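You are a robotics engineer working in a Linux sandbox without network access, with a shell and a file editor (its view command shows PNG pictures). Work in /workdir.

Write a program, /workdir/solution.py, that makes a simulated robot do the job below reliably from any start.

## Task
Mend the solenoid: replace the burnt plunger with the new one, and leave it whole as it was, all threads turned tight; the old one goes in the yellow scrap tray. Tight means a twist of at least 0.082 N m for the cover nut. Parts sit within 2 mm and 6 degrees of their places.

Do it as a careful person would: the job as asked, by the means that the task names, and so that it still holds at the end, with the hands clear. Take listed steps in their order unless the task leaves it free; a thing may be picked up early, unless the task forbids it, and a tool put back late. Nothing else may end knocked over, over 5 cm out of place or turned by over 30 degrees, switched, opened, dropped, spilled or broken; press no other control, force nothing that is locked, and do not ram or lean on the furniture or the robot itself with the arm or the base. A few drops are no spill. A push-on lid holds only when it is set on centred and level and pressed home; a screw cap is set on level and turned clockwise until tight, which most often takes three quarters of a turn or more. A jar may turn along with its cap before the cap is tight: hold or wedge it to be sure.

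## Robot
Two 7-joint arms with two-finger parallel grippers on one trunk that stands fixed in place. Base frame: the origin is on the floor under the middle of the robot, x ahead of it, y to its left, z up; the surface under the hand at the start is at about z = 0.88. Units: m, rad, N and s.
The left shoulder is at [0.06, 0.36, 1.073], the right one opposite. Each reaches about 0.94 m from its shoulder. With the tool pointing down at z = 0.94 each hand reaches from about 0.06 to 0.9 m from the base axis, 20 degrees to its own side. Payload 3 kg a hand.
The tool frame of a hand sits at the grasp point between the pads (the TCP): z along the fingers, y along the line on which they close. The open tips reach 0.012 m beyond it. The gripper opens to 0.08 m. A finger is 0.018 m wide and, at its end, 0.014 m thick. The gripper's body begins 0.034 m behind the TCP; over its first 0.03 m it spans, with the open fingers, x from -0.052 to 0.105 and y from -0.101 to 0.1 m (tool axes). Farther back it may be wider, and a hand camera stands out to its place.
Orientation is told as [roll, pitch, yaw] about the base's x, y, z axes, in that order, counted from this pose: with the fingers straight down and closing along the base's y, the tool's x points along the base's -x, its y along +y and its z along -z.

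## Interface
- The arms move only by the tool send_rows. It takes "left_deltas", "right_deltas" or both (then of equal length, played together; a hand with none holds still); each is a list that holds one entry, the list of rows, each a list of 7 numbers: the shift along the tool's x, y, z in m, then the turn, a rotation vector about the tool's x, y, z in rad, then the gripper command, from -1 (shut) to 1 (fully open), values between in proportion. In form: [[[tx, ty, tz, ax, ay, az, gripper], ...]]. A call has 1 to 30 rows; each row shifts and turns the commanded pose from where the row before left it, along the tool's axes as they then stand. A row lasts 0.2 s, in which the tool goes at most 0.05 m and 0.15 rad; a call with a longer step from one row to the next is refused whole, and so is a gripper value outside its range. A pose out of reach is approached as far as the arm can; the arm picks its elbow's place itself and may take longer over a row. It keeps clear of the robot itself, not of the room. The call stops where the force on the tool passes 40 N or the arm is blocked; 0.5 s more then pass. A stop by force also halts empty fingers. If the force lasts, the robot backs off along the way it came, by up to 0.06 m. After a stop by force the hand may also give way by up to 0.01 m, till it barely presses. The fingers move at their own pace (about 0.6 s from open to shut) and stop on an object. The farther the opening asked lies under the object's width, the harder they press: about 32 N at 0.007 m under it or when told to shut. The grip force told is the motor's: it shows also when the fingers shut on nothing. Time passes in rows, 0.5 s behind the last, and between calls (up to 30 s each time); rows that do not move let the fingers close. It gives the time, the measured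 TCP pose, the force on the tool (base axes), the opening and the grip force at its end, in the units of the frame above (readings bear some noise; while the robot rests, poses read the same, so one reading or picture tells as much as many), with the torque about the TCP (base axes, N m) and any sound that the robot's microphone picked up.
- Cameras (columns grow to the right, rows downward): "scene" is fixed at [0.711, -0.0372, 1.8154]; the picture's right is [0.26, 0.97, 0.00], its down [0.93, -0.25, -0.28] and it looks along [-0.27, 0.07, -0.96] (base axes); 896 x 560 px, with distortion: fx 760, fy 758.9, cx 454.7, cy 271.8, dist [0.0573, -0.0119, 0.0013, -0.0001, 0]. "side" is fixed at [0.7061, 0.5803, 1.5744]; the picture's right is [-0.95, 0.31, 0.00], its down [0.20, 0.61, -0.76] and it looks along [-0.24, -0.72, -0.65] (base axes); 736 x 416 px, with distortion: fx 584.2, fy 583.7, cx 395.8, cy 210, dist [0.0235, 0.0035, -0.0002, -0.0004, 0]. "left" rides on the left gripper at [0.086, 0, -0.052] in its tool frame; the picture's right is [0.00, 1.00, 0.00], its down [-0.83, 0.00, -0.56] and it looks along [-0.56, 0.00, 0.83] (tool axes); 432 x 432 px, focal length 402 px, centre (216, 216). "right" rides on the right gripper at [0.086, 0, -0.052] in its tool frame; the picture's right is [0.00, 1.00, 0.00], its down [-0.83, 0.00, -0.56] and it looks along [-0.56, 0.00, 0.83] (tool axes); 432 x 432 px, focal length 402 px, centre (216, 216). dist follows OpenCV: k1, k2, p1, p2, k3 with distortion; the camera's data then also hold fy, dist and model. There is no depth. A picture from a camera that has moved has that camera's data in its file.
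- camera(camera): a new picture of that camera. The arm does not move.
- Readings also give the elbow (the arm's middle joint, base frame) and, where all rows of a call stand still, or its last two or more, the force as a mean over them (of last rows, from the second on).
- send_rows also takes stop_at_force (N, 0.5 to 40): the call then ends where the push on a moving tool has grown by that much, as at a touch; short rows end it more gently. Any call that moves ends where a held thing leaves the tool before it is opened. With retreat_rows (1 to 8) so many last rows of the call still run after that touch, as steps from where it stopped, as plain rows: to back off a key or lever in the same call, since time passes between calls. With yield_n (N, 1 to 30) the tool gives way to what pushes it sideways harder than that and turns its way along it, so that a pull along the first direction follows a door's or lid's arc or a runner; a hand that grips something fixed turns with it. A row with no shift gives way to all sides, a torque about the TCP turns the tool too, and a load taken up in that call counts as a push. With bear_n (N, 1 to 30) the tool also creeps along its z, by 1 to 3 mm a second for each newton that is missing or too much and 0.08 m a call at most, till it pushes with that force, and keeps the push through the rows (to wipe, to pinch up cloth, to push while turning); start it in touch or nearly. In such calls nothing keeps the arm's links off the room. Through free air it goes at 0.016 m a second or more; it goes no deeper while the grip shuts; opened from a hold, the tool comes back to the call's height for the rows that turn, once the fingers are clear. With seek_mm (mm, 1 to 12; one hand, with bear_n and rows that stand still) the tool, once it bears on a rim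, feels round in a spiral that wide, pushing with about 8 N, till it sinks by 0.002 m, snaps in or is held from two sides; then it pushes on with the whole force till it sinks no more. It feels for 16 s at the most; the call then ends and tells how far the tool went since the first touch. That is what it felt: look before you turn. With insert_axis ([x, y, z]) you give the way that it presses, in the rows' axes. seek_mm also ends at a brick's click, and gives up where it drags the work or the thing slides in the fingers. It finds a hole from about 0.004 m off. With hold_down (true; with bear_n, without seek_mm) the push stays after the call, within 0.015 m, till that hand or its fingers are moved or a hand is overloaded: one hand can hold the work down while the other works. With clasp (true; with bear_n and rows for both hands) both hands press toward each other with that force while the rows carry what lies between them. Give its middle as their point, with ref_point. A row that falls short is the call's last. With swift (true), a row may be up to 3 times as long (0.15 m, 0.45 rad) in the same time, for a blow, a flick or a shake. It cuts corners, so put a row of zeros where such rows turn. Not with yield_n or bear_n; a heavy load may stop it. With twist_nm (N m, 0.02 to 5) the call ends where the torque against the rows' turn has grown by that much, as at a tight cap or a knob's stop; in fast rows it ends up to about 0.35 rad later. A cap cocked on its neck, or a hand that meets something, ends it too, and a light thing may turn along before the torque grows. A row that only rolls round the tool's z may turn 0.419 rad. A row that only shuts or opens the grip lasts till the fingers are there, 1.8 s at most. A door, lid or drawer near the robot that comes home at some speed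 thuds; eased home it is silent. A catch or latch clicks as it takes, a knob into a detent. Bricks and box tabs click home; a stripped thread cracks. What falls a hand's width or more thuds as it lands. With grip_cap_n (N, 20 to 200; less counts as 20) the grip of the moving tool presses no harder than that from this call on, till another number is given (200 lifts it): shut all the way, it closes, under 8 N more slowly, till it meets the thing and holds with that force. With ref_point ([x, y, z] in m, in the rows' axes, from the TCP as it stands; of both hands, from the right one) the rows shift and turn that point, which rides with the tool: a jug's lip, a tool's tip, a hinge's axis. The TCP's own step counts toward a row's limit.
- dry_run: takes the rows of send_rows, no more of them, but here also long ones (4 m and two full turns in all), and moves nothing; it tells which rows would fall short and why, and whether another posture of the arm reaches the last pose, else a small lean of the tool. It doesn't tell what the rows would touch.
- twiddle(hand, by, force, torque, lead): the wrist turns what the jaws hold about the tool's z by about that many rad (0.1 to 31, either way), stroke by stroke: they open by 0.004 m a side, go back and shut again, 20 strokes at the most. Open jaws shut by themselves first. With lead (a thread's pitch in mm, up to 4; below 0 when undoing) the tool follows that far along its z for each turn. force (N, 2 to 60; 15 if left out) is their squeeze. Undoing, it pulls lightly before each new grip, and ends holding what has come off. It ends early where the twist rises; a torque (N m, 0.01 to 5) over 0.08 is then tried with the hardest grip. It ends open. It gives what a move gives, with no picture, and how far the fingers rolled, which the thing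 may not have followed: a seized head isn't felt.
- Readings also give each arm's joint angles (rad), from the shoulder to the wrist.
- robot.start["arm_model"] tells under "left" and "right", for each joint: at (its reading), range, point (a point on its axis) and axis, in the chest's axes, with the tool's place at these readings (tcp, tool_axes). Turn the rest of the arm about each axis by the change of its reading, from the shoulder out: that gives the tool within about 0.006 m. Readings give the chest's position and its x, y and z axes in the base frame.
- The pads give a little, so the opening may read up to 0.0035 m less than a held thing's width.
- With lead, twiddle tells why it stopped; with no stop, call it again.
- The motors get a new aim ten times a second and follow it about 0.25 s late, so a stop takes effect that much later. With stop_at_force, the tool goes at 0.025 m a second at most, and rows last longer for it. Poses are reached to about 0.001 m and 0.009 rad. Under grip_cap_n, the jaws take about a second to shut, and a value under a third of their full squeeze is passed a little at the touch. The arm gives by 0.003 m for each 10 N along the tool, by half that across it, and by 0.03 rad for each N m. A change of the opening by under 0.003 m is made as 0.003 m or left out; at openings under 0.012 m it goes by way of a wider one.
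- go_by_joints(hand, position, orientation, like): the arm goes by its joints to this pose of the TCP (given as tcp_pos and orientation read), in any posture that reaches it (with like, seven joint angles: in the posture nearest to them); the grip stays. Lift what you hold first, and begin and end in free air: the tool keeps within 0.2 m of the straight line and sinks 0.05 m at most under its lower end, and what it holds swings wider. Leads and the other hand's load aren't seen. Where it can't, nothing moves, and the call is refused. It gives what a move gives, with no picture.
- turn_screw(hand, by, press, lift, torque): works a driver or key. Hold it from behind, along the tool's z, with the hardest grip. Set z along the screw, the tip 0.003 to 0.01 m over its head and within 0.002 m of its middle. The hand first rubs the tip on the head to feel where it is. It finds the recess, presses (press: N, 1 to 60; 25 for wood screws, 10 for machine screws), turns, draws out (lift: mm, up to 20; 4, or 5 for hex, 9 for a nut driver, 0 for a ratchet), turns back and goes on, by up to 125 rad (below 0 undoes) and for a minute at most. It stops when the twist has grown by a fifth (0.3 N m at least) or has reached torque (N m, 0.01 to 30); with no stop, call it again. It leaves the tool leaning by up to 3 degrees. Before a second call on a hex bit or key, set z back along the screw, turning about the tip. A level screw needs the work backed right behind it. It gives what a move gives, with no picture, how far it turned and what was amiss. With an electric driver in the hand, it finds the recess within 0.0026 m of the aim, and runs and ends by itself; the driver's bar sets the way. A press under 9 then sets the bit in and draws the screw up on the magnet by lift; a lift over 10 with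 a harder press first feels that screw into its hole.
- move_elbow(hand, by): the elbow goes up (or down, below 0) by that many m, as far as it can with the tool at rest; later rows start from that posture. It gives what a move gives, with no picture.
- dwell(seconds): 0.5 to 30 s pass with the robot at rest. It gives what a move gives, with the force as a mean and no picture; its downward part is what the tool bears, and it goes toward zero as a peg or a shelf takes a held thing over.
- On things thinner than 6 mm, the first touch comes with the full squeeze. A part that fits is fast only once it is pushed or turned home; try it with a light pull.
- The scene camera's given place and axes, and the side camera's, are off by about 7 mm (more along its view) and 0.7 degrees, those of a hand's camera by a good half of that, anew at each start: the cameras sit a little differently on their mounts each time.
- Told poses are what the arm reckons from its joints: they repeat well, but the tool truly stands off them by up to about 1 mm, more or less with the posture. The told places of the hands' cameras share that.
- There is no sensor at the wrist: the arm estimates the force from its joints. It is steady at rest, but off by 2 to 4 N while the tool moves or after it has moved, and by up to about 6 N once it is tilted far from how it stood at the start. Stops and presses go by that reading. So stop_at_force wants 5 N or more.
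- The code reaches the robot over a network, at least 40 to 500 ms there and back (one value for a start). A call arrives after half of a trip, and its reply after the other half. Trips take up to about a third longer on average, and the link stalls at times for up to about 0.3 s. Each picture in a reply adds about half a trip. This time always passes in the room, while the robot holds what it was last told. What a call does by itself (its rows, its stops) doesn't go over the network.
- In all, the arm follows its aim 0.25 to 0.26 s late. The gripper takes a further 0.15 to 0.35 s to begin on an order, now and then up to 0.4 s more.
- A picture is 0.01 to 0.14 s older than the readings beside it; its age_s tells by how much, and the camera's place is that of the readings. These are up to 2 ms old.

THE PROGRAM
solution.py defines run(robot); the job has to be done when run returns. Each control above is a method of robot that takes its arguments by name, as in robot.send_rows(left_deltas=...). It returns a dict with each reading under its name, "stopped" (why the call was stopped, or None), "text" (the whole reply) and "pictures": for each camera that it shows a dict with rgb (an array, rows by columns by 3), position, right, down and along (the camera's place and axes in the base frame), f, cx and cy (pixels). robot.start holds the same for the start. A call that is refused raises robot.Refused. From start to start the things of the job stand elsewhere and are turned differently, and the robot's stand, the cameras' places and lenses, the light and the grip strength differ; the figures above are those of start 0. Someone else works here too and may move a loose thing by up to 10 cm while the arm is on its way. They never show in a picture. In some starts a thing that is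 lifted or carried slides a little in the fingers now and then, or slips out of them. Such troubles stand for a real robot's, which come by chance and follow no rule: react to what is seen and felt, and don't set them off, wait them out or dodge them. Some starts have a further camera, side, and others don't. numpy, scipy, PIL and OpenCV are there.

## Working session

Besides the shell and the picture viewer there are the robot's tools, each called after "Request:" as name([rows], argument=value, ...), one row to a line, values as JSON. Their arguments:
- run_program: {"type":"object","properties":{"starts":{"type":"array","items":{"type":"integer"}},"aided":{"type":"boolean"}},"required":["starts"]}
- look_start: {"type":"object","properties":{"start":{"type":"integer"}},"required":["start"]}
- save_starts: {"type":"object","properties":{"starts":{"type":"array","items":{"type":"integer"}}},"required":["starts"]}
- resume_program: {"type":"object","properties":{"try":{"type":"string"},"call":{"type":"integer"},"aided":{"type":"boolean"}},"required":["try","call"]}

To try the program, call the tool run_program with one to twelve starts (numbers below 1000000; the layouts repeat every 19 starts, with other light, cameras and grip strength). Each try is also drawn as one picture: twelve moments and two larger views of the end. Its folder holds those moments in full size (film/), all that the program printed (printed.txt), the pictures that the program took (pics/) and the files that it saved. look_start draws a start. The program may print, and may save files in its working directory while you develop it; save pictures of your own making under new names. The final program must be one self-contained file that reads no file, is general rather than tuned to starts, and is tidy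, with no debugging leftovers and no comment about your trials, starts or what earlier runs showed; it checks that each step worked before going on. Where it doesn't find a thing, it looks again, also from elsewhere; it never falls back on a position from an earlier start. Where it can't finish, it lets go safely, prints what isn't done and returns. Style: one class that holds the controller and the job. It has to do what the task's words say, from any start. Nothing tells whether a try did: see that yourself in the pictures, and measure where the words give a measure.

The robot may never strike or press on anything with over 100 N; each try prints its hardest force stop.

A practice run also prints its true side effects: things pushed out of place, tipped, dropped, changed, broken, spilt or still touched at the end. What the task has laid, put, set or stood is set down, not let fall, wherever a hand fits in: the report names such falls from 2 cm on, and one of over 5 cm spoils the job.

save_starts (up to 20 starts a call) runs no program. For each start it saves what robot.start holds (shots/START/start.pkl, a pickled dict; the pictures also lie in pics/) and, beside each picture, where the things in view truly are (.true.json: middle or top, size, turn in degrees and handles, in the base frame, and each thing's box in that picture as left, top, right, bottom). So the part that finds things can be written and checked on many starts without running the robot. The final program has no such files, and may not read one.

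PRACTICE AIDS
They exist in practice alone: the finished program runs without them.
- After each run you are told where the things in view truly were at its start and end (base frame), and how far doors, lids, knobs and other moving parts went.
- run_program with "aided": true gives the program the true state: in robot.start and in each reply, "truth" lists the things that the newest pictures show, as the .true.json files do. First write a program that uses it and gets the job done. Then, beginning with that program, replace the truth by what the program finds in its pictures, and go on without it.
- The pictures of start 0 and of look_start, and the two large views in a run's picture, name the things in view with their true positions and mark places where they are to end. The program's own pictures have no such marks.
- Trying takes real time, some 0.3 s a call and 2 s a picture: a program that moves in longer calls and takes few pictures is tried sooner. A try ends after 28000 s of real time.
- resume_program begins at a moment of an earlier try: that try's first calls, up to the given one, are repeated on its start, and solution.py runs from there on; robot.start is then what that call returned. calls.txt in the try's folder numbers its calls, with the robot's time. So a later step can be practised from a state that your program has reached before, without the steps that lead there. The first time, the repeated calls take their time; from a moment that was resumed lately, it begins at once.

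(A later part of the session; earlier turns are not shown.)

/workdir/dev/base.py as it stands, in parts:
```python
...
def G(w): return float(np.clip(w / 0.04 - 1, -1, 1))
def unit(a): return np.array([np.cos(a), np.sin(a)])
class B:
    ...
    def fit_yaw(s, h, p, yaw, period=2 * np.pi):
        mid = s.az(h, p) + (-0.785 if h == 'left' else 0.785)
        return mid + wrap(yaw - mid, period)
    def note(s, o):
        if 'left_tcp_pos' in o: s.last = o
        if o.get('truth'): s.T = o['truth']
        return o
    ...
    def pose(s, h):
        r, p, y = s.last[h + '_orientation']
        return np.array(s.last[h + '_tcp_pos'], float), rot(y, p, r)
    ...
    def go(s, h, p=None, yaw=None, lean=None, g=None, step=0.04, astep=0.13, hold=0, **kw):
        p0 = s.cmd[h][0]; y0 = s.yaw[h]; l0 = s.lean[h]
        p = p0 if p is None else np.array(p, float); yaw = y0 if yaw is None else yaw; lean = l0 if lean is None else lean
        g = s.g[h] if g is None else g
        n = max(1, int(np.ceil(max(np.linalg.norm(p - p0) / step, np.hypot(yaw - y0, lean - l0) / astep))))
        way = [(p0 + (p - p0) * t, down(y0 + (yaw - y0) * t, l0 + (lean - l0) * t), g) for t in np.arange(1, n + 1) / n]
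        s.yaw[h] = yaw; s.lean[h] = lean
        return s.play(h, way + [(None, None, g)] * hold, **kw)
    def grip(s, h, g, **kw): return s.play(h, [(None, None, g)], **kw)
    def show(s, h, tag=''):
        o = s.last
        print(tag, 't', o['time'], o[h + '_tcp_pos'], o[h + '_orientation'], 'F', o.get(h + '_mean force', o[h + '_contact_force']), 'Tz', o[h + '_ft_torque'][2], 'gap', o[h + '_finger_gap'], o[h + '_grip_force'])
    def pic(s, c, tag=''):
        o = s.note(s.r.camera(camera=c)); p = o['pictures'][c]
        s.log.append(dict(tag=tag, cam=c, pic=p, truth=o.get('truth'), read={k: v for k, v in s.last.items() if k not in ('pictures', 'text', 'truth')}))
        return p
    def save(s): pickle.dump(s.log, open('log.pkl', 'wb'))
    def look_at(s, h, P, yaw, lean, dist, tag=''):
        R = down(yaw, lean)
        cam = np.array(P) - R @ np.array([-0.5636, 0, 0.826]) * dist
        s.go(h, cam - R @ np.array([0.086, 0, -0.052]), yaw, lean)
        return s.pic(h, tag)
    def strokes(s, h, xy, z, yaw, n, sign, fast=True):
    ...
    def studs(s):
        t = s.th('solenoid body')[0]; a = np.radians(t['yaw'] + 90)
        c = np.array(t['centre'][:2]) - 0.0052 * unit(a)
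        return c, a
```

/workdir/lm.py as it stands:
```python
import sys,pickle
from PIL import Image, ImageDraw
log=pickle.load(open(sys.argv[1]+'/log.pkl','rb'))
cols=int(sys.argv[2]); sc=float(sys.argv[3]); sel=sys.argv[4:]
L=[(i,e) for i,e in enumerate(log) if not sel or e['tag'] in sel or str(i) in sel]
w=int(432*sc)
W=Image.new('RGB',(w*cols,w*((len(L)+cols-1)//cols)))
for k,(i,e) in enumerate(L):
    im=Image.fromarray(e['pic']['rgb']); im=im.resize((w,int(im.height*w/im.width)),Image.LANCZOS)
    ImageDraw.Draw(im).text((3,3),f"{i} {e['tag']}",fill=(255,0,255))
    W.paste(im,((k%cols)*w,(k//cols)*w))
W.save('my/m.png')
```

View /workdir/my/m.png

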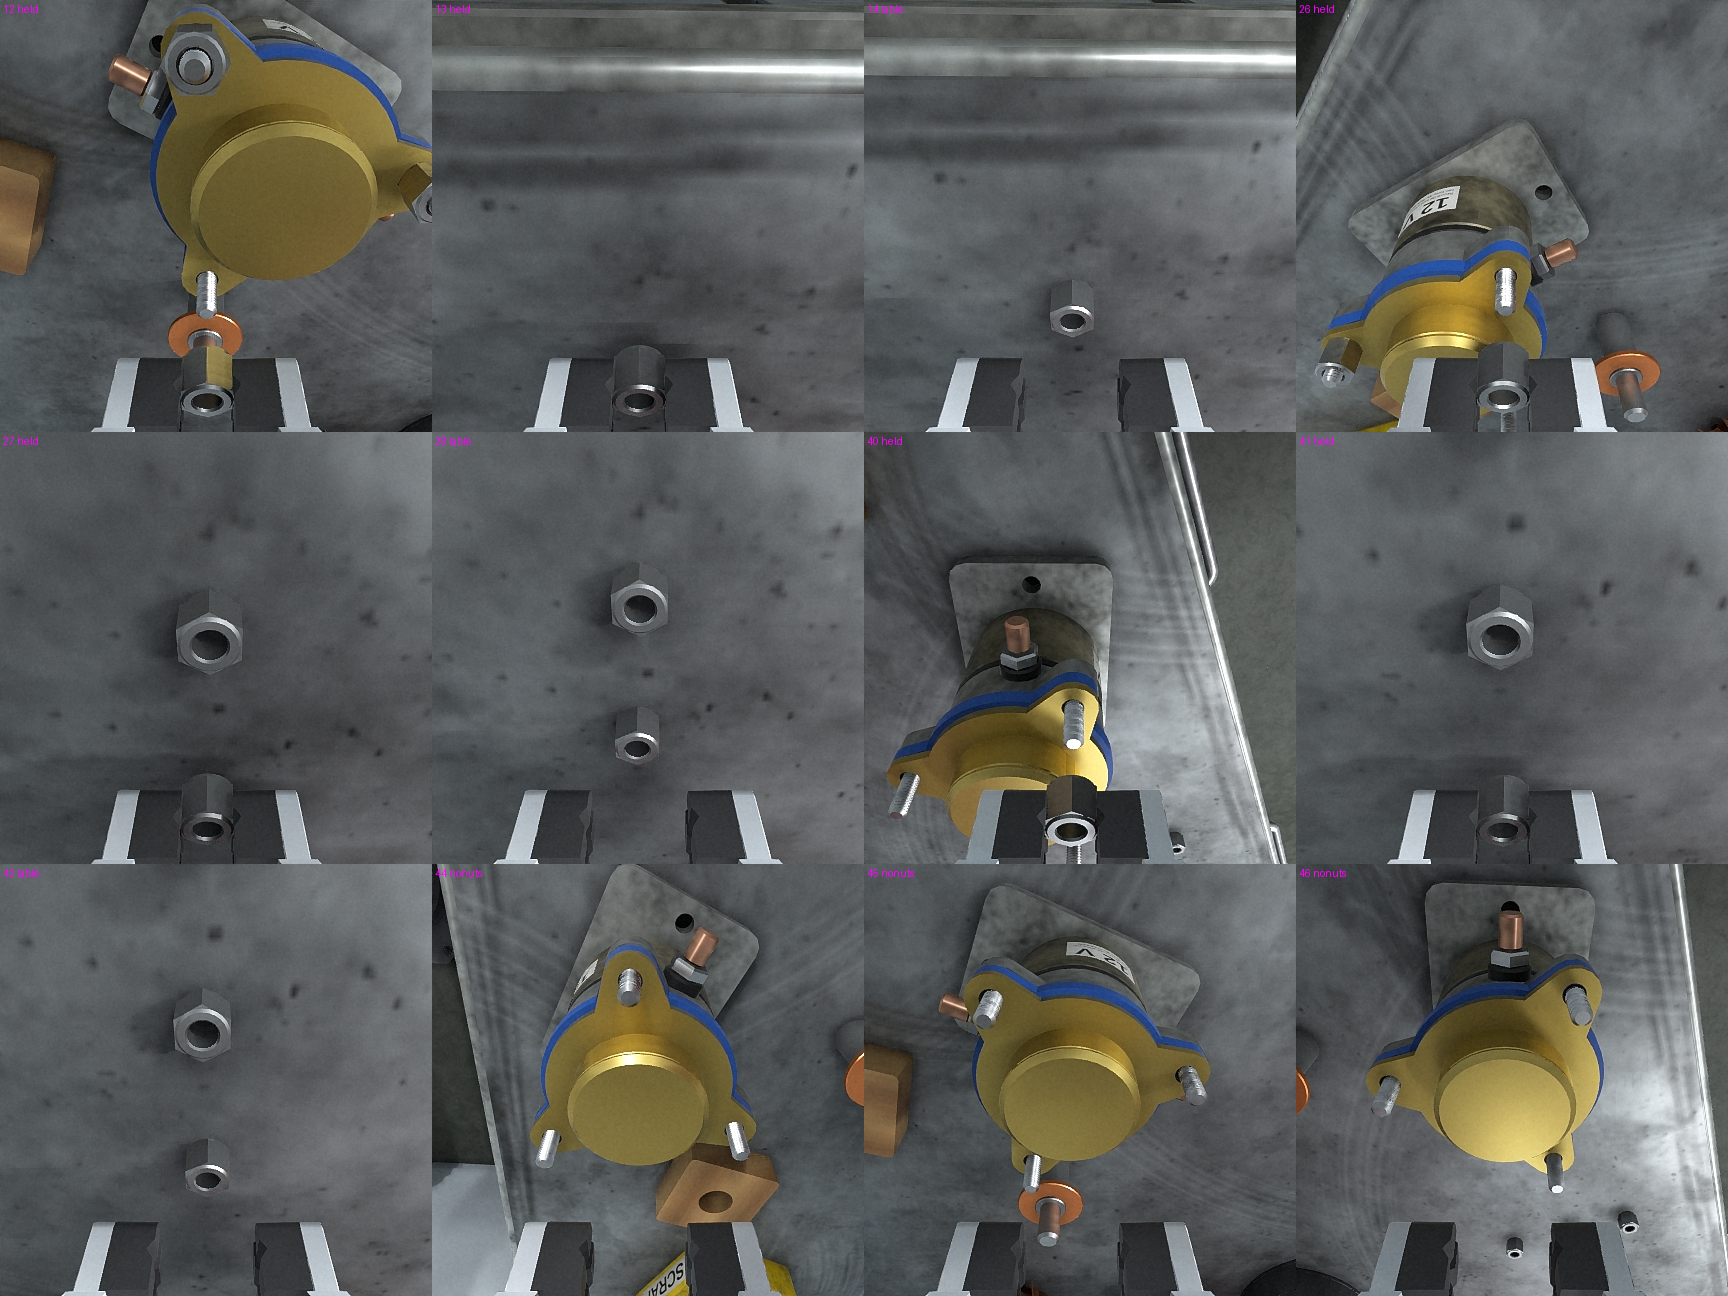

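Request:
resume_program(try="007_start1", call=139, aided=true)

```text
start 1: the program ran to its end; ended at 572 s after 32 calls; force stops 0; side effects: none; picture: runs/008_start1/film.png
truly, at the start (base frame, m): solenoid body middle [0.585, 0.065, 0.927], turned -116.0 degrees; new plunger middle [0.696, 0.054, 0.911], turned 170.0 degrees; cover seal middle [0.586, 0.064, 0.954], turned -116.0 degrees; solenoid cover middle [0.587, 0.064, 0.966], turned -116.0 degrees; cover nut middle [0.615, 0.05, 0.965], turned -116.0 degrees; cover nut middle [0.577, 0.105, 0.965], turned -116.0 degrees; cover nut middle [0.548, 0.045, 0.965], turned -116.0 degrees; yellow scrap tray top [0.655, -0.192, 0.884], turned -117.0 degrees; yellow scrap tray middle [0.655, -0.192, 0.894], turned -117.0 degrees; wooden plunger block middle [0.637, -0.059, 0.891], turned -107.0 degrees; vice jaw middle [0.91, -0.278, 0.958], slid to 0.03 (shut 0.0, open 0.09); rusty rotor middle [0.863, 0.02, 0.929], turned -90.0 degrees; shaft nut middle [0.865, 0.28, 1.026], turned -70.0 degrees; ribbed pulley middle [0.865, 0.28, 1.017], turned -70.0 degrees; vice handle middle [0.91, -0.366, 0.942], turned to 2160.0 degrees (shut 0.0, open 6480.0); pulley-up alternator middle [0.865, 0.28, 0.956], turned -70.0 degrees
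truly, at the end (base frame, m): solenoid body middle [0.584, 0.065, 0.927], turned -113.0 degrees; new plunger middle [0.696, 0.054, 0.911], turned 170.0 degrees; arc shield middle [0.579, 0.068, 0.951], turned -114.0 degrees; cover seal middle [0.585, 0.064, 0.954], turned -113.0 degrees; solenoid cover middle [0.667, 0.357, 0.889], turned -114.0 degrees; cover nut middle [0.56, 0.26, 0.885], turned -89.0 degrees; cover nut middle [0.603, 0.261, 0.885], turned -29.0 degrees; cover nut middle [0.649, 0.26, 0.885], turned -151.0 degrees; burnt plunger middle [0.579, 0.067, 0.931], turned -113.0 degrees; yellow scrap tray top [0.655, -0.192, 0.884], turned -117.0 degrees; wooden plunger block middle [0.637, -0.059, 0.891], turned -107.0 degrees; upper right drawer middle [0.641, 0.052, 0.736], slid to 0.0 (shut 0.0, open 0.32); yellow scrap tray middle [0.655, -0.192, 0.894], turned -117.0 degrees; rusty rotor middle [0.863, 0.02, 0.929], turned -90.0 degrees; bright rotor middle [0.863, 0.14, 0.929], turned -90.0 degrees; shaft nut middle [0.865, 0.28, 1.026], turned -70.0 degrees
truly, parts that move: vice jaw slides from 0 (shut) to 90 (open) mm: 30 at the start, 30 to 30 on the way, 30 at the end; vice handle turns from 0 (shut) to 6480 (open) degrees: 2160 at the start, 2160 to 2160 on the way, 2160 at the end; upper right drawer slides from 0 (shut) to 320 (open) mm: 0 at the start, 0 to 0 on the way, 0 at the end; upper middle drawer slides from 0 (shut) to 320 (open) mm: 0 at the start, 0 to 0 on the way, 0 at the end; lower right drawer slides from 0 (shut) to 320 (open) mm: 0 at the start, 0 to 0 on the way, 0 at the end
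s much as was asked; the commanded pose now lies on the row's line, as far along as the tool got
down t 547.2 [0.6599, 0.36, 0.8973] [0.0, -0.002, -1.447] F [1.0, 1.3, 2.4] Tz 0.16 gap 0.0433 23.9
[{'name': 'solenoid body', 'centre': [0.584, 0.065, 0.927], 'size': [0.104, 0.082, 0.094], 'yaw': -113.0, 'tilt': 0, 'foot_top_z': [0.88, 0.974]}, {'name': 'new plunger', 'centre': [0.696, 0.054, 0.911], 'size': [0.038, 0.038, 0.062], 'yaw': 170.0, 'tilt': 0, 'foot_top_z': [0.88, 0.942]}, {'name': 'arc shield', 'centre': [0.579, 0.068, 0.951], 'size': [0.042, 0.042, 0.02], 'yaw': -114.0, 'tilt': 0, 'foot_top_z': [0.941, 0.96]}, {'name': 'cover seal', 'centre': [0.585, 0.064, 0.954], 'size': [0.083, 0.08, 0.005], 'yaw': -113.0, 'tilt': 0, 'foot_top_z': [0.952, 0.957]}, {'name': 'solenoid cover', 'centre': [0.667, 0.357, 0.889], 'size': [0.082, 0.078, 0.018], 'yaw': -114.0, 'tilt': 0, 'foot_top_z': [0.88, 0.898]}, {'name': 'cover nut', 'centre': [0.56, 0.26, 0.885], 'size': [0.012, 0.014, 0.011], 'yaw': -89.0, 'tilt': 0, 'foot_top_z': [0.88, 0.891]}, {'name': 'cover nut', 'centre': [0.603, 0.261, 0.885], 'size': [0.012, 0.014, 0.011], 'yaw': -29.0, 'tilt': 0, 'foot_top_z': [0.88, 0.891]}, {'name': 'cover nut', 'centre': [0.649, 0.26, 0.885], 'size': [0.012, 0.014, 0.011], 'yaw': -151.0, 'tilt': 0, 'foot_top_z': [0.88, 0.891]}, {'name': 'burnt plunger', 'centre': [0.579, 0.067, 0.931], 'size': [0.038, 0.038, 0.062], 'yaw': -113.0, 'tilt': 0, 'foot_top_z': [0.9, 0.962]}, {'name': 'yellow scrap tray', 'top': [0.655, -0.192, 0.884], 'size': [0.104, 0.08], 'yaw': -117.0}, {'name': 'wooden plunger block', 'centre': [0.637, -0.059, 0.891], 'size': [0.059, 0.059, 0.022], 'yaw': -107.0, 'tilt': 0, 'foot_top_z': [0.88, 0.902]}, {'name': 'upper right drawer', 'centre': [0.641, 0.052, 0.736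], 'handles': [[0.468, 0.052, 0.755]], 'moves': 'slides', 'axis': [-1.0, 0.0, 0.0], 'now': 0.0, 'shut_open': [0.0, 0.32]}, {'name': 'yellow scrap tray', 'centre': [0.655, -0.192, 0.894], 'size': [0.115, 0.09, 0.028], 'yaw': -117.0, 'tilt': 0, 'foot_top_z': [0.88, 0.908]}, {'name': 'rusty rotor', 'centre': [0.863, 0.02, 0.929], 'size': [0.098, 0.098, 0.15], 'yaw': -90.0, 'tilt': 90, 'foot_top_z': [0.875, 0.982]}, {'name': 'bright rotor', 'centre': [0.863, 0.14, 0.929], 'size': [0.098, 0.098, 0.15], 'yaw': -90.0, 'tilt': 90, 'foot_top_z': [0.875, 0.982]}, {'name': 'shaft nut', 'centre': [0.865, 0.28, 1.026], 'size': [0.017, 0.017, 0.009], 'yaw': -70.0, 'tilt': 0, 'foot_top_z': [1.021, 1.03]}]
```

```bash
cd /workdir; grep -v "^\[{" runs/008_start1/printed.txt; python3 lm.py runs/008_start1 4 1.1 gripped held cover open
```

```text
grip t 531.4 [0.5797, 0.067, 0.9744] [0.0, 0.0, -1.447] F [0.64, 2.83, 1.42] Tz 0.08 gap 0.0433 24.0
lift t 534.0 [0.5794, 0.067, 0.9801] [0.0, 0.0, -1.447] F [0.84, 1.82, 0.11] Tz -0.09 gap 0.0433 24.5
lift t 537.3 [0.5792, 0.0671, 1.0002] [0.0, 0.0, -1.447] F [-0.78, 0.77, -0.75] Tz -0.21 gap 0.0433 23.5
lift t 539.7 [0.5793, 0.0671, 1.0296] [0.0, 0.0, -1.447] F [-0.4, 0.55, 0.03] Tz 0.0 gap 0.0433 24.3
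STOP stopped in row 1 (left hand): the force on the tool changed by as much as was asked; the commanded pose now lies on the row's line, as far along as the tool got
down t 547.2 [0.6599, 0.36, 0.8973] [0.0, -0.002, -1.447] F [1.0, 1.3, 2.4] Tz 0.16 gap 0.0433 23.9
```

View /workdir/my/m.png

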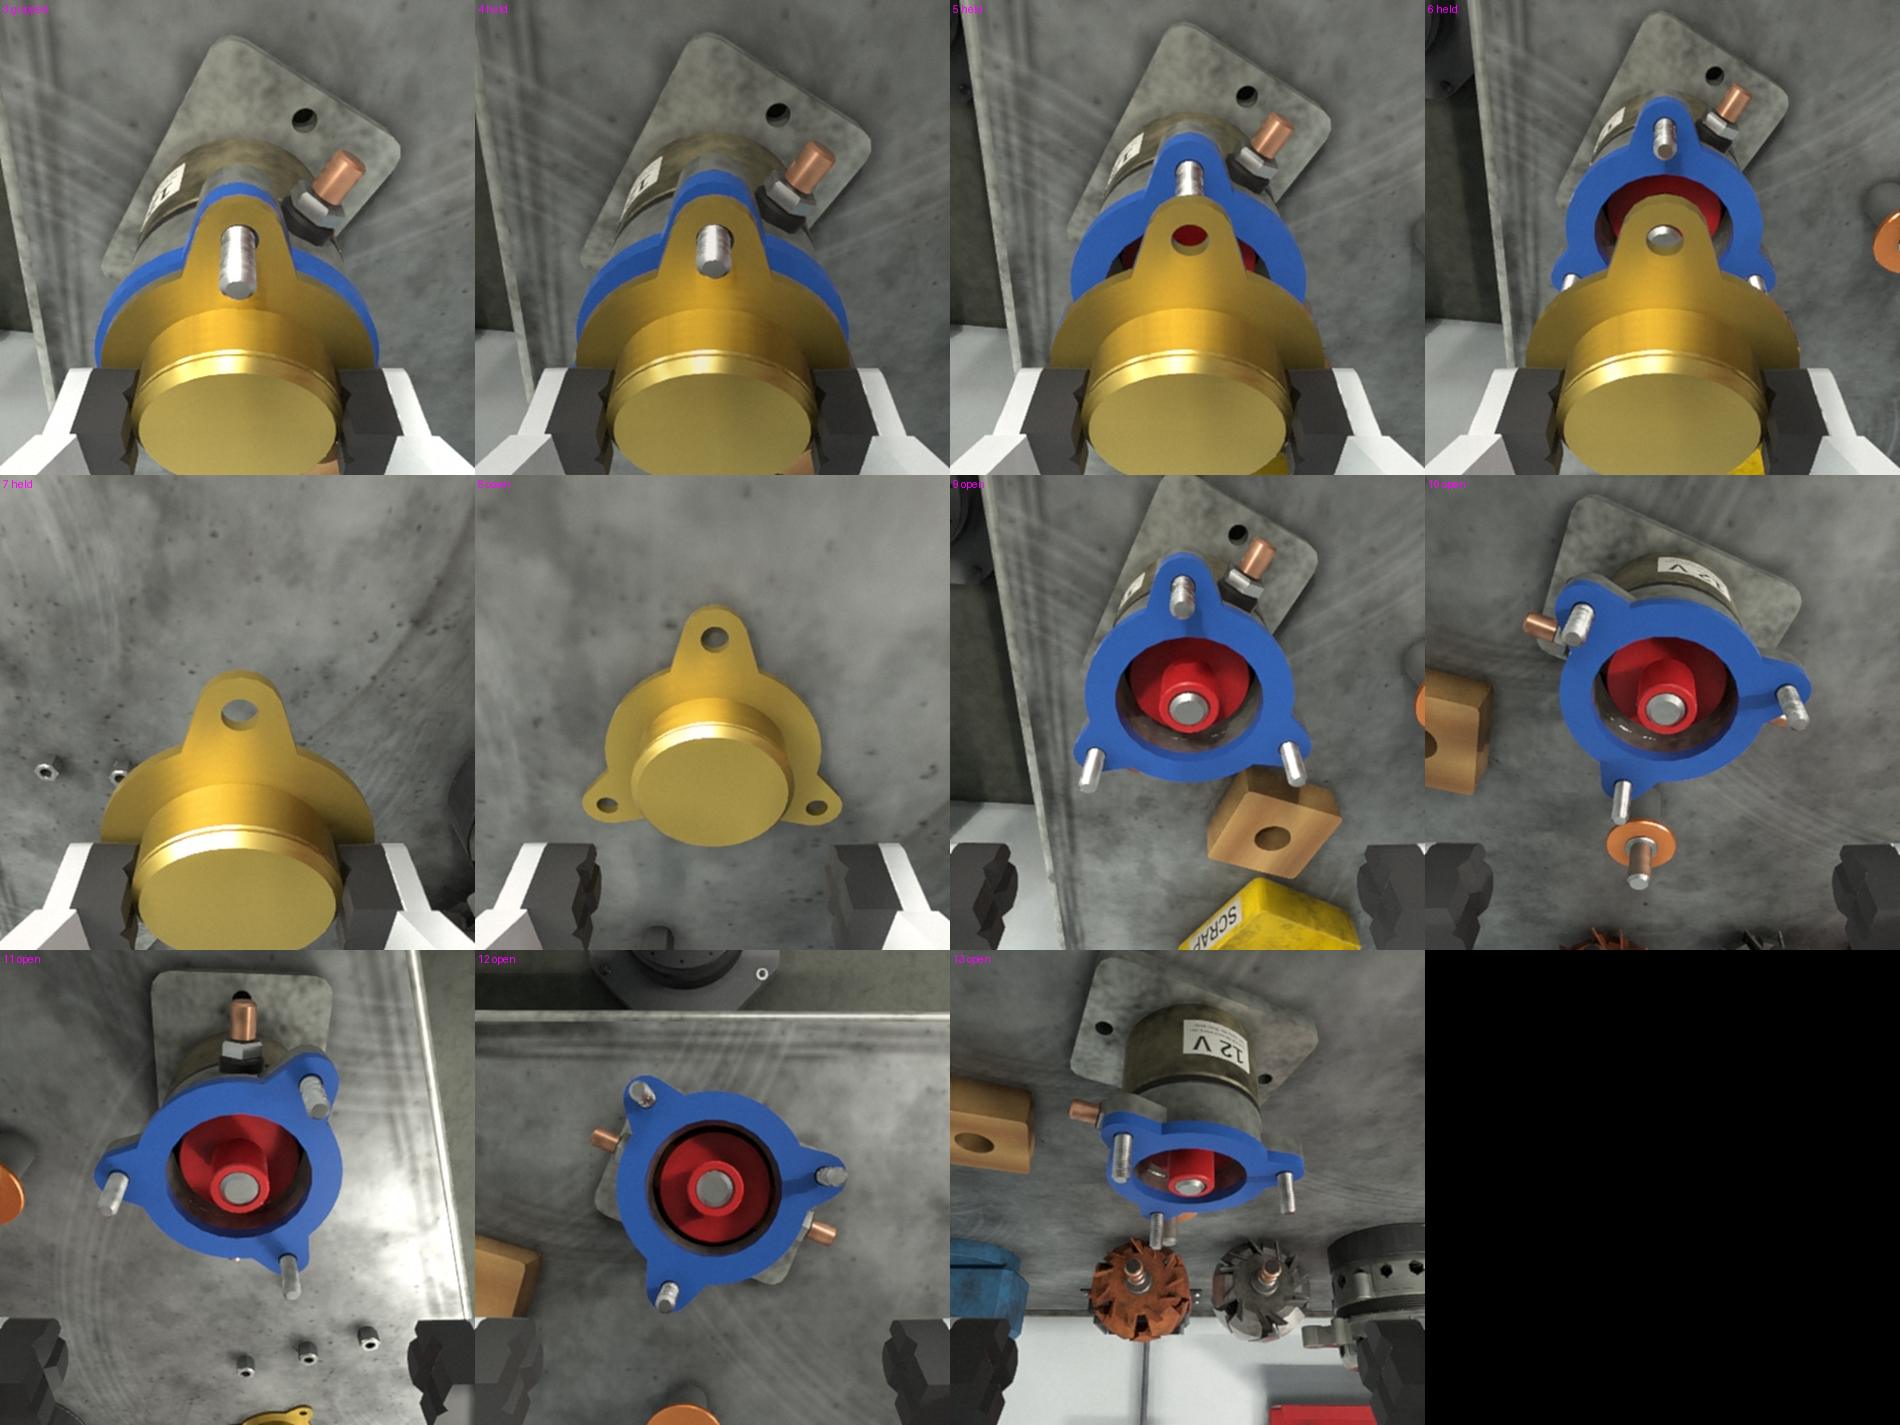

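```bash
cd /workdir
cat > dev/e7.py <<'E'
def brief(b): print([(t['name'], t['centre'], t['yaw'], t['tilt']) for t in b.T if 'tilt' in t and any(k in t['name'] for k in ('sol', 'seal', 'plunger', 'shield', 'spring')) and 'block' not in t['name']], sorted(set(t['name'] for t in b.T)) )
def run(robot):
    b = B(robot); h = 'left'
    b.pic(h); c, a0 = b.studs()
    yaw = b.fit_yaw(h, c, a0 + np.pi, np.pi / 3 * 2)
    b.go(h, [*c, 1.03], yaw, g=G(0.052)); b.go(h, [*c, 1.0])
    b.go(h, [*c, 0.9745], stop_at_force=8); b.grip(h, -1)
    b.go(h, [*c, 1.0], step=0.004); b.go(h, [*c, 1.03])
    q = np.array([0.66, 0.36])
    b.go(h, [*q, 1.03]); b.go(h, [*q, 0.91]); b.go(h, [*q, 0.89], stop_at_force=5); b.grip(h, G(0.052)); b.go(h, [*q, 1.03])
    b.go(h, [*c, 1.03], g=G(0.026)); b.go(h, [*c, 0.985]); b.pic(h, 'over')
    b.go(h, [*c, 0.975]); b.go(h, [*c, 0.962], step=0.001, stop_at_force=5); b.show(h, 'touch'); b.pic(h, 'touch')
    z = b.pose(h)[0][2]
    b.go(h, [*c, z + 0.0003], hold=2); b.show(h, 'up')
    b.grip(h, -1); b.show(h, 'grip'); b.pic(h, 'grip'); brief(b)
    b.go(h, [*c, z + 0.01], step=0.003, hold=2); b.show(h, 'lift'); b.pic(h, 'held'); brief(b)
    b.go(h, [*c, 1.02], step=0.005, hold=2); b.show(h, 'lift'); b.pic(h, 'held'); brief(b)
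    s = np.array([0.56, 0.35])
    b.go(h, [*s, 1.02]); b.pic(h, 'held'); b.go(h, [*s, 0.92]); b.go(h, [*s, 0.895], stop_at_force=5); b.show(h, 'down'); b.grip(h, G(0.03)); b.go(h, [*s, 0.94]); b.pic(h, 'shield'); b.go(h, [*s, 1.03])
    b.go(h, [*c, 1.03], g=G(0.02)); b.pic(h, 'burnt'); b.go(h, [*c, 0.985]); b.pic(h, 'burnt')
    b.go(h, [*c, 0.9695], stop_at_force=5); b.grip(h, -1); b.show(h, 'grip'); b.pic(h, 'grip'); brief(b)
    b.go(h, [*c, 1.0], step=0.005, hold=2); b.show(h, 'lift'); b.pic(h, 'held')
    b.go(h, [*c, 1.06], step=0.01, hold=2); b.show(h, 'lift'); b.pic(h, 'held'); brief(b)
    s = np.array([0.56, 0.42])
    b.go(h, [*s, 1.06]); b.go(h, [*s, 0.96]); b.pic(h, 'held'); b.go(h, [*s, 0.94], stop_at_force=5); b.show(h, 'down'); b.grip(h, G(0.03)); b.go(h, [*s, 1.0]); b.pic(h, 'old'); b.go(h, [*s, 1.08], g=1)
    b.look_at(h, [*c, 0.96], 0, 0, 0.14, 'empty'); brief(b)
    b.look_at(h, [*c, 0.96], 0, 0.35, 0.14, 'empty')
    b.look_at(h, [*c, 0.96], 0, 0.6, 0.14, 'empty'); brief(b)
    b.look_at(h, [*s, 0.92], 0, -0.5, 0.2, 'old')
    b.save()
E
cat dev/base.py dev/e7.py > solution.py
```

```text
(no output)
```

Request:
resume_program(try="007_start1", call=139, aided=true)

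```text
start 1: the program ran to its end; ended at 622 s after 60 calls; force stops 0; side effects: none; picture: runs/009_start1/film.png
truly, at the start (base frame, m): solenoid body middle [0.585, 0.065, 0.927], turned -116.0 degrees; new plunger middle [0.696, 0.054, 0.911], turned 170.0 degrees; cover seal middle [0.586, 0.064, 0.954], turned -116.0 degrees; solenoid cover middle [0.587, 0.064, 0.966], turned -116.0 degrees; cover nut middle [0.615, 0.05, 0.965], turned -116.0 degrees; cover nut middle [0.577, 0.105, 0.965], turned -116.0 degrees; cover nut middle [0.548, 0.045, 0.965], turned -116.0 degrees; yellow scrap tray top [0.655, -0.192, 0.884], turned -117.0 degrees; yellow scrap tray middle [0.655, -0.192, 0.894], turned -117.0 degrees; wooden plunger block middle [0.637, -0.059, 0.891], turned -107.0 degrees; vice jaw middle [0.91, -0.278, 0.958], slid to 0.03 (shut 0.0, open 0.09); rusty rotor middle [0.863, 0.02, 0.929], turned -90.0 degrees; shaft nut middle [0.865, 0.28, 1.026], turned -70.0 degrees; ribbed pulley middle [0.865, 0.28, 1.017], turned -70.0 degrees; vice handle middle [0.91, -0.366, 0.942], turned to 2160.0 degrees (shut 0.0, open 6480.0); pulley-up alternator middle [0.865, 0.28, 0.956], turned -70.0 degrees
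truly, at the end (base frame, m): solenoid body middle [0.584, 0.065, 0.927], turned -113.0 degrees; new plunger middle [0.696, 0.054, 0.911], turned 170.0 degrees; arc shield middle [0.561, 0.351, 0.89], turned -114.0 degrees; cover seal middle [0.586, 0.064, 0.954], turned -113.0 degrees; solenoid cover middle [0.667, 0.358, 0.889], turned -114.0 degrees; cover nut middle [0.56, 0.26, 0.885], turned -89.0 degrees; cover nut middle [0.603, 0.261, 0.885], turned -29.0 degrees; cover nut middle [0.649, 0.26, 0.885], turned -151.0 degrees; burnt plunger middle [0.561, 0.421, 0.911], turned -113.0 degrees; yellow scrap tray top [0.655, -0.192, 0.884], turned -117.0 degrees; upper middle drawer middle [0.641, 0.577, 0.736], slid to 0.0 (shut 0.0, open 0.32); fitted regulator middle [0.841, 0.5, 1.022], turned -90.0 degrees; regulator screw middle [0.851, 0.476, 1.009], turned -90.0 degrees; yellow scrap tray middle [0.655, -0.192, 0.894], turned -117.0 degrees; clean alternator middle [0.87, 0.5, 0.956], turned -90.0 degrees; ribbed pulley middle [0.865, 0.28, 1.017], turned -70.0 degrees
truly, parts that move: vice jaw slides from 0 (shut) to 90 (open) mm: 30 at the start, 30 to 30 on the way, 30 at the end; vice handle turns from 0 (shut) to 6480 (open) degrees: 2160 at the start, 2160 to 2160 on the way, 2160 at the end; upper right drawer slides from 0 (shut) to 320 (open) mm: 0 at the start, 0 to 0 on the way, 0 at the end; upper middle drawer slides from 0 (shut) to 320 (open) mm: 0 at the start, 0 to 0 on the way, 0 at the end
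[0.0, 0.0, -1.447] F [-0.9, 0.6, 1.5] Tz 0.17 gap 0.0178 24.3
grip t 587.6 [0.5782, 0.0671, 0.9699] [-0.002, 0.0, -1.455] F [-0.05, 0.35, 1.48] Tz 0.07 gap 0.011 24.1
[('solenoid body', [0.584, 0.065, 0.927], -113.0, 0), ('new plunger', [0.696, 0.054, 0.911], 170.0, 0), ('cover seal', [0.586, 0.064, 0.954], -113.0, 0), ('solenoid cover', [0.667, 0.358, 0.889], -114.0, 0), ('burnt plunger', [0.579, 0.067, 0.931], -113.0, 1)] ['bright rotor', 'burnt plunger', 'cover nut', 'cover seal', 'new plunger', 'pulley-up alternator', 'ribbed pulley', 'rusty rotor', 'solenoid body', 'solenoid cover', 'upper right drawer', 'wooden plunger block', 'yellow scrap tray']
lift t 591.1 [0.578, 0.0675, 1.0003] [-0.002, 0.0, -1.455] F [0.04, 0.07, -2.36] Tz -0.03 gap 0.011 23.9
lift t 594.6 [0.5778, 0.0678, 1.0602] [-0.002, 0.0, -1.455] F [-0.03, 1.42, -1.56] Tz -0.06 gap 0.011 23.5
[('solenoid body', [0.584, 0.065, 0.927], -113.0, 0), ('new plunger', [0.696, 0.054, 0.911], 170.0, 0), ('cover seal', [0.586, 0.064, 0.954], -113.0, 0), ('solenoid cover', [0.667, 0.358, 0.889], -114.0, 0), ('burnt plunger', [0.578, 0.068, 1.021], -113.0, 1)] ['bright rotor', 'burnt plunger', 'cover nut', 'cover seal', 'new plunger', 'ribbed pulley', 'rusty rotor', 'shaft nut', 'solenoid body', 'solenoid cover', 'upper right drawer', 'wooden plunger block', 'yellow scrap tray']
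STOP stopped in row 1 (left hand): the force on the tool changed by as much as was asked; the commanded pose now lies on the row's line, as far along as the tool got
down t 603.8 [0.5614, 0.4204, 0.9495] [-0.002, 0.0, -1.455] F [0.0, 0.3, 0.1] Tz 0.0 gap 0.011 23.9
[('solenoid body', [0.584, 0.065, 0.927], -113.0, 0), ('new plunger', [0.696, 0.054, 0.911], 170.0, 0), ('cover seal', [0.586, 0.064, 0.954], -113.0, 0), ('solenoid cover', [0.667, 0.358, 0.889], -114.0, 0)] ['bright rotor', 'cover nut', 'cover seal', 'new plunger', 'pulley-up alternator', 'ribbed pulley', 'rusty rotor', 'shaft nut', 'solenoid body', 'solenoid cover', 'upper right drawer', 'wooden plunger block', 'yellow scrap tray']
[('solenoid body', [0.584, 0.065, 0.927], -113.0, 0), ('new plunger', [0.696, 0.054, 0.911], 170.0, 0), ('cover seal', [0.586, 0.064, 0.954], -113.0, 0), ('solenoid cover', [0.667, 0.358, 0.889], -114.0, 0)] ['bright rotor', 'cover nut', 'cover seal', 'new plunger', 'pulley-up alternator', 'ribbed pulley', 'rusty rotor', 'shaft nut', 'solenoid body', 'solenoid cover', 'upper right drawer', 'wooden plunger block', 'yellow scrap tray']
```

```bash
cd /workdir; grep -v "^STOP" runs/009_start1/printed.txt | sed "s/ \['.*//" | head -12; python3 lm.py runs/009_start1 5 0.85
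```

```text
touch t 554.0 [0.5795, 0.0663, 0.9697] [0.0, 0.0, -1.447] F [0.4, 0.2, 1.3] Tz 0.13 gap 0.0264 0.0
up t 556.6 [0.5788, 0.0677, 0.9695] [0.0, -0.002, -1.447] F [0.8, -0.2, 0.23] Tz 0.11 gap 0.0264 0.1
grip t 558.1 [0.5788, 0.0677, 0.9695] [0.0, -0.002, -1.447] F [0.98, -0.38, 0.23] Tz 0.13 gap 0.0178 24.1
[('solenoid body', [0.584, 0.065, 0.927], -113.0, 0), ('new plunger', [0.696, 0.054, 0.911], 170.0, 0), ('arc shield', [0.579, 0.068, 0.951], -114.0, 0), ('cover seal', [0.586, 0.064, 0.954], -113.0, 0), ('solenoid cover', [0.667, 0.358, 0.889], -114.0, 0), ('burnt plunger', [0.579, 0.067, 0.931], -113.0, 0)]
lift t 561.1 [0.5787, 0.0676, 0.9796] [0.0, -0.002, -1.447] F [0.73, 0.28, -1.05] Tz -0.23 gap 0.0178 24.3
[('solenoid body', [0.584, 0.065, 0.927], -113.0, 0), ('new plunger', [0.696, 0.054, 0.911], 170.0, 0), ('arc shield', [0.579, 0.068, 0.961], -114.0, 0), ('cover seal', [0.586, 0.064, 0.954], -113.0, 0), ('solenoid cover', [0.667, 0.358, 0.889], -114.0, 0)]
lift t 565.0 [0.5791, 0.0678, 1.0197] [0.0, 0.0, -1.447] F [0.91, 0.67, -1.08] Tz -0.15 gap 0.0178 24.4
[('solenoid body', [0.584, 0.065, 0.927], -113.0, 0), ('new plunger', [0.696, 0.054, 0.911], 170.0, 0), ('arc shield', [0.579, 0.068, 1.001], -114.0, 0), ('cover seal', [0.586, 0.064, 0.954], -113.0, 0), ('solenoid cover', [0.667, 0.358, 0.889], -114.0, 0), ('burnt plunger', [0.579, 0.067, 0.931], -113.0, 0)]
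down t 574.0 [0.5604, 0.3503, 0.9081] [0.0, 0.0, -1.447] F [-0.9, 0.6, 1.5] Tz 0.17 gap 0.0178 24.3
grip t 587.6 [0.5782, 0.0671, 0.9699] [-0.002, 0.0, -1.455] F [-0.05, 0.35, 1.48] Tz 0.07 gap 0.011 24.1
[('solenoid body', [0.584, 0.065, 0.927], -113.0, 0), ('new plunger', [0.696, 0.054, 0.911], 170.0, 0), ('cover seal', [0.586, 0.064, 0.954], -113.0, 0), ('solenoid cover', [0.667, 0.358, 0.889], -114.0, 0), ('burnt plunger', [0.579, 0.067, 0.931], -113.0, 1)]
lift t 591.1 [0.578, 0.0675, 1.0003] [-0.002, 0.0, -1.455] F [0.04, 0.07, -2.36] Tz -0.03 gap 0.011 23.9
```

View /workdir/my/m.png

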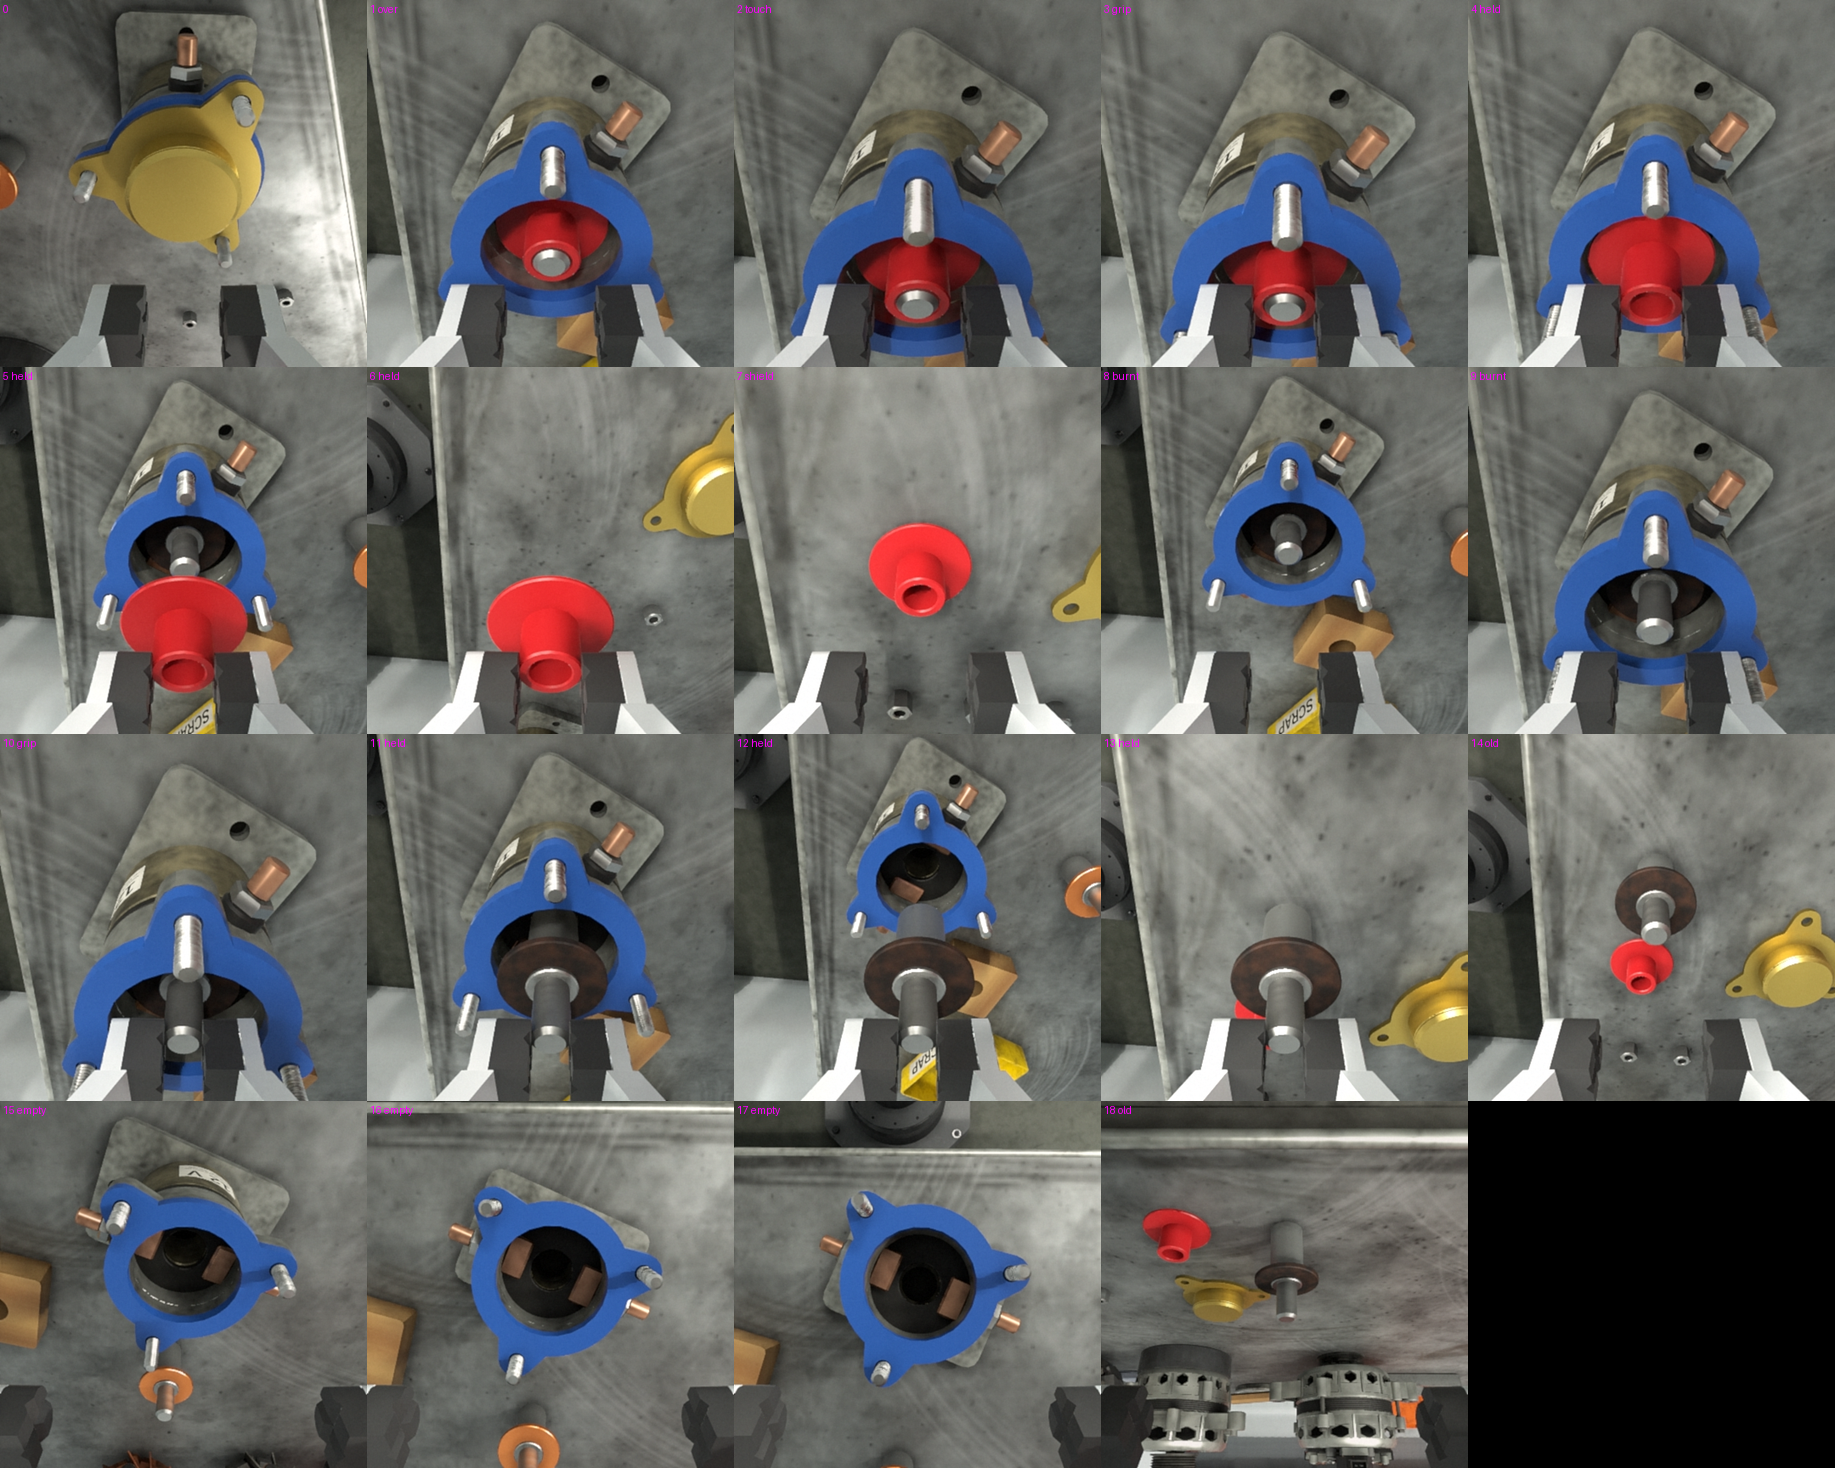

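```bash
cd /workdir
tail -3 runs/009_start1/calls.txt
cat > dev/e8.py <<'E'
def brief(b): print([(t['name'][-7:], t['centre'], t['yaw'], t['tilt']) for t in b.T if 'tilt' in t and any(k in t['name'] for k in ('sol', 'seal', 'new plunger', 'shield', 'spring'))])
def nb(b, n): return [(t['centre'], t['yaw'], t['tilt']) for t in b.T if t['name'] == 'solenoid body' or t['name'] == 'cover nut' and np.linalg.norm(t['centre'][:2] - n) < 0.01]
def tz(b, h, n=4):
    return np.round([b.note(b.r.dwell(seconds=0.5))[h + '_ft_torque'][2] for _ in range(n)], 2)
def run(robot):
    b = B(robot); h = 'left'
    b.lean[h] = 0.6
    b.pic(h); c, a0 = b.studs()
    yaw = b.fit_yaw(h, c, a0 + np.pi, np.pi / 3 * 2)
    p = np.array([0.696, 0.054])
    b.go(h, [*c, 1.1], 0, 0); b.go(h, [*p, 1.06], 0, g=G(0.025)); b.go(h, [*p, 1.0]); b.pic(h, 'new'); 
    b.go(h, [*p, 0.945], stop_at_force=8); b.grip(h, -1); b.go(h, [*p, 1.07]); b.pic(h, 'held')
    b.go(h, [*c, 1.07], yaw); b.go(h, [*c, 1.02]); b.pic(h, 'held'); brief(b)
    b.go(h, [*c, 0.965], step=0.004, stop_at_force=5); b.show(h, 'in'); b.pic(h, 'in'); b.grip(h, G(0.02)); b.go(h, [*c, 1.03]); b.pic(h, 'newin'); brief(b)
    p = np.array([0.5605, 0.3505])
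    b.go(h, [*p, 1.03], g=G(0.03)); b.go(h, [*p, 0.902]); b.grip(h, -1); b.go(h, [*p, 1.03]); b.go(h, [*c, 1.03]); b.go(h, [*c, 0.995]); b.pic(h, 'held'); brief(b)
    b.go(h, [*c, 0.965], step=0.004, stop_at_force=5); b.show(h, 'in'); b.pic(h, 'in'); b.grip(h, G(0.026)); b.go(h, [*c, 1.03]); b.pic(h, 'shieldin'); brief(b)
    p = np.array([0.66, 0.36])
    b.go(h, [*p, 1.03], g=G(0.054)); b.go(h, [*p, 0.8975]); b.grip(h, -1); b.go(h, [*p, 1.03]); b.go(h, [*c, 1.03]); b.go(h, [*c, 0.997]); b.pic(h, 'held'); brief(b)
    b.go(h, [*c, 0.97], step=0.004, stop_at_force=5); b.show(h, 'in'); b.pic(h, 'in'); b.grip(h, G(0.054)); b.go(h, [*c, 1.03]); b.pic(h, 'coverin'); brief(b)
    c, a0 = b.studs(); a = a0 + 4 * np.pi / 3; n = c + 0.0385 * unit(a); yaw = b.fit_yaw(h, n, a + np.pi)
    p = np.array([0.6493, 0.26])
    b.go(h, [*p, 1.03], 0, g=G(0.022)); b.go(h, [*p, 0.8955]); b.grip(h, -1); b.go(h, [*p, 1.03]); b.go(h, [*n, 1.03], yaw + np.pi / 6); b.go(h, [*n, 0.994]); b.pic(h, 'held')
    b.go(h, [*n, 0.975], step=0.002, stop_at_force=5); b.show(h, 'in'); b.pic(h, 'in'); print(nb(b, n))
    z = b.pose(h)[0][2]
    b.go(h, [*n, z - 0.0005], yaw - np.pi / 6); b.grip(h, G(0.019)); b.pic(h); print(nb(b, n))
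    for j in range(5):
        z = b.strokes(h, n, z, yaw, 6, -1, fast=False); b.pic(h, 'stroke'); print(j, nb(b, n))
    for j in range(8):
        b.go(h, [*n, z], yaw + np.pi / 6); b.grip(h, -1); z -= 0.001 / 6
        o = b.go(h, [*n, z], yaw - np.pi / 6, astep=0.05, twist_nm=0.06); b.show(h, 'turn'); print(tz(b, h))
        b.pic(h, 'stroke'); print(j, nb(b, n))
        if o['stopped']:
            print(o['text']); b.yaw[h] = b.last[h + '_orientation'][2]
            break
        b.grip(h, G(0.019))
    for j in range(8):
        b.go(h, yaw=b.yaw[h] - 0.04, hold=2); b.show(h, 'more'); print(tz(b, h)); b.pic(h, 'more'); print(j, nb(b, n), [l for l in b.last['text'].split('\n') if 'ound' in l])
    b.grip(h, G(0.019)); print(tz(b, h))
    b.save()
E
cat dev/base.py dev/e8.py > solution.py
```

```text
197 618.0 s camera
198 621.4 s send_rows
199 621.9 s camera
```

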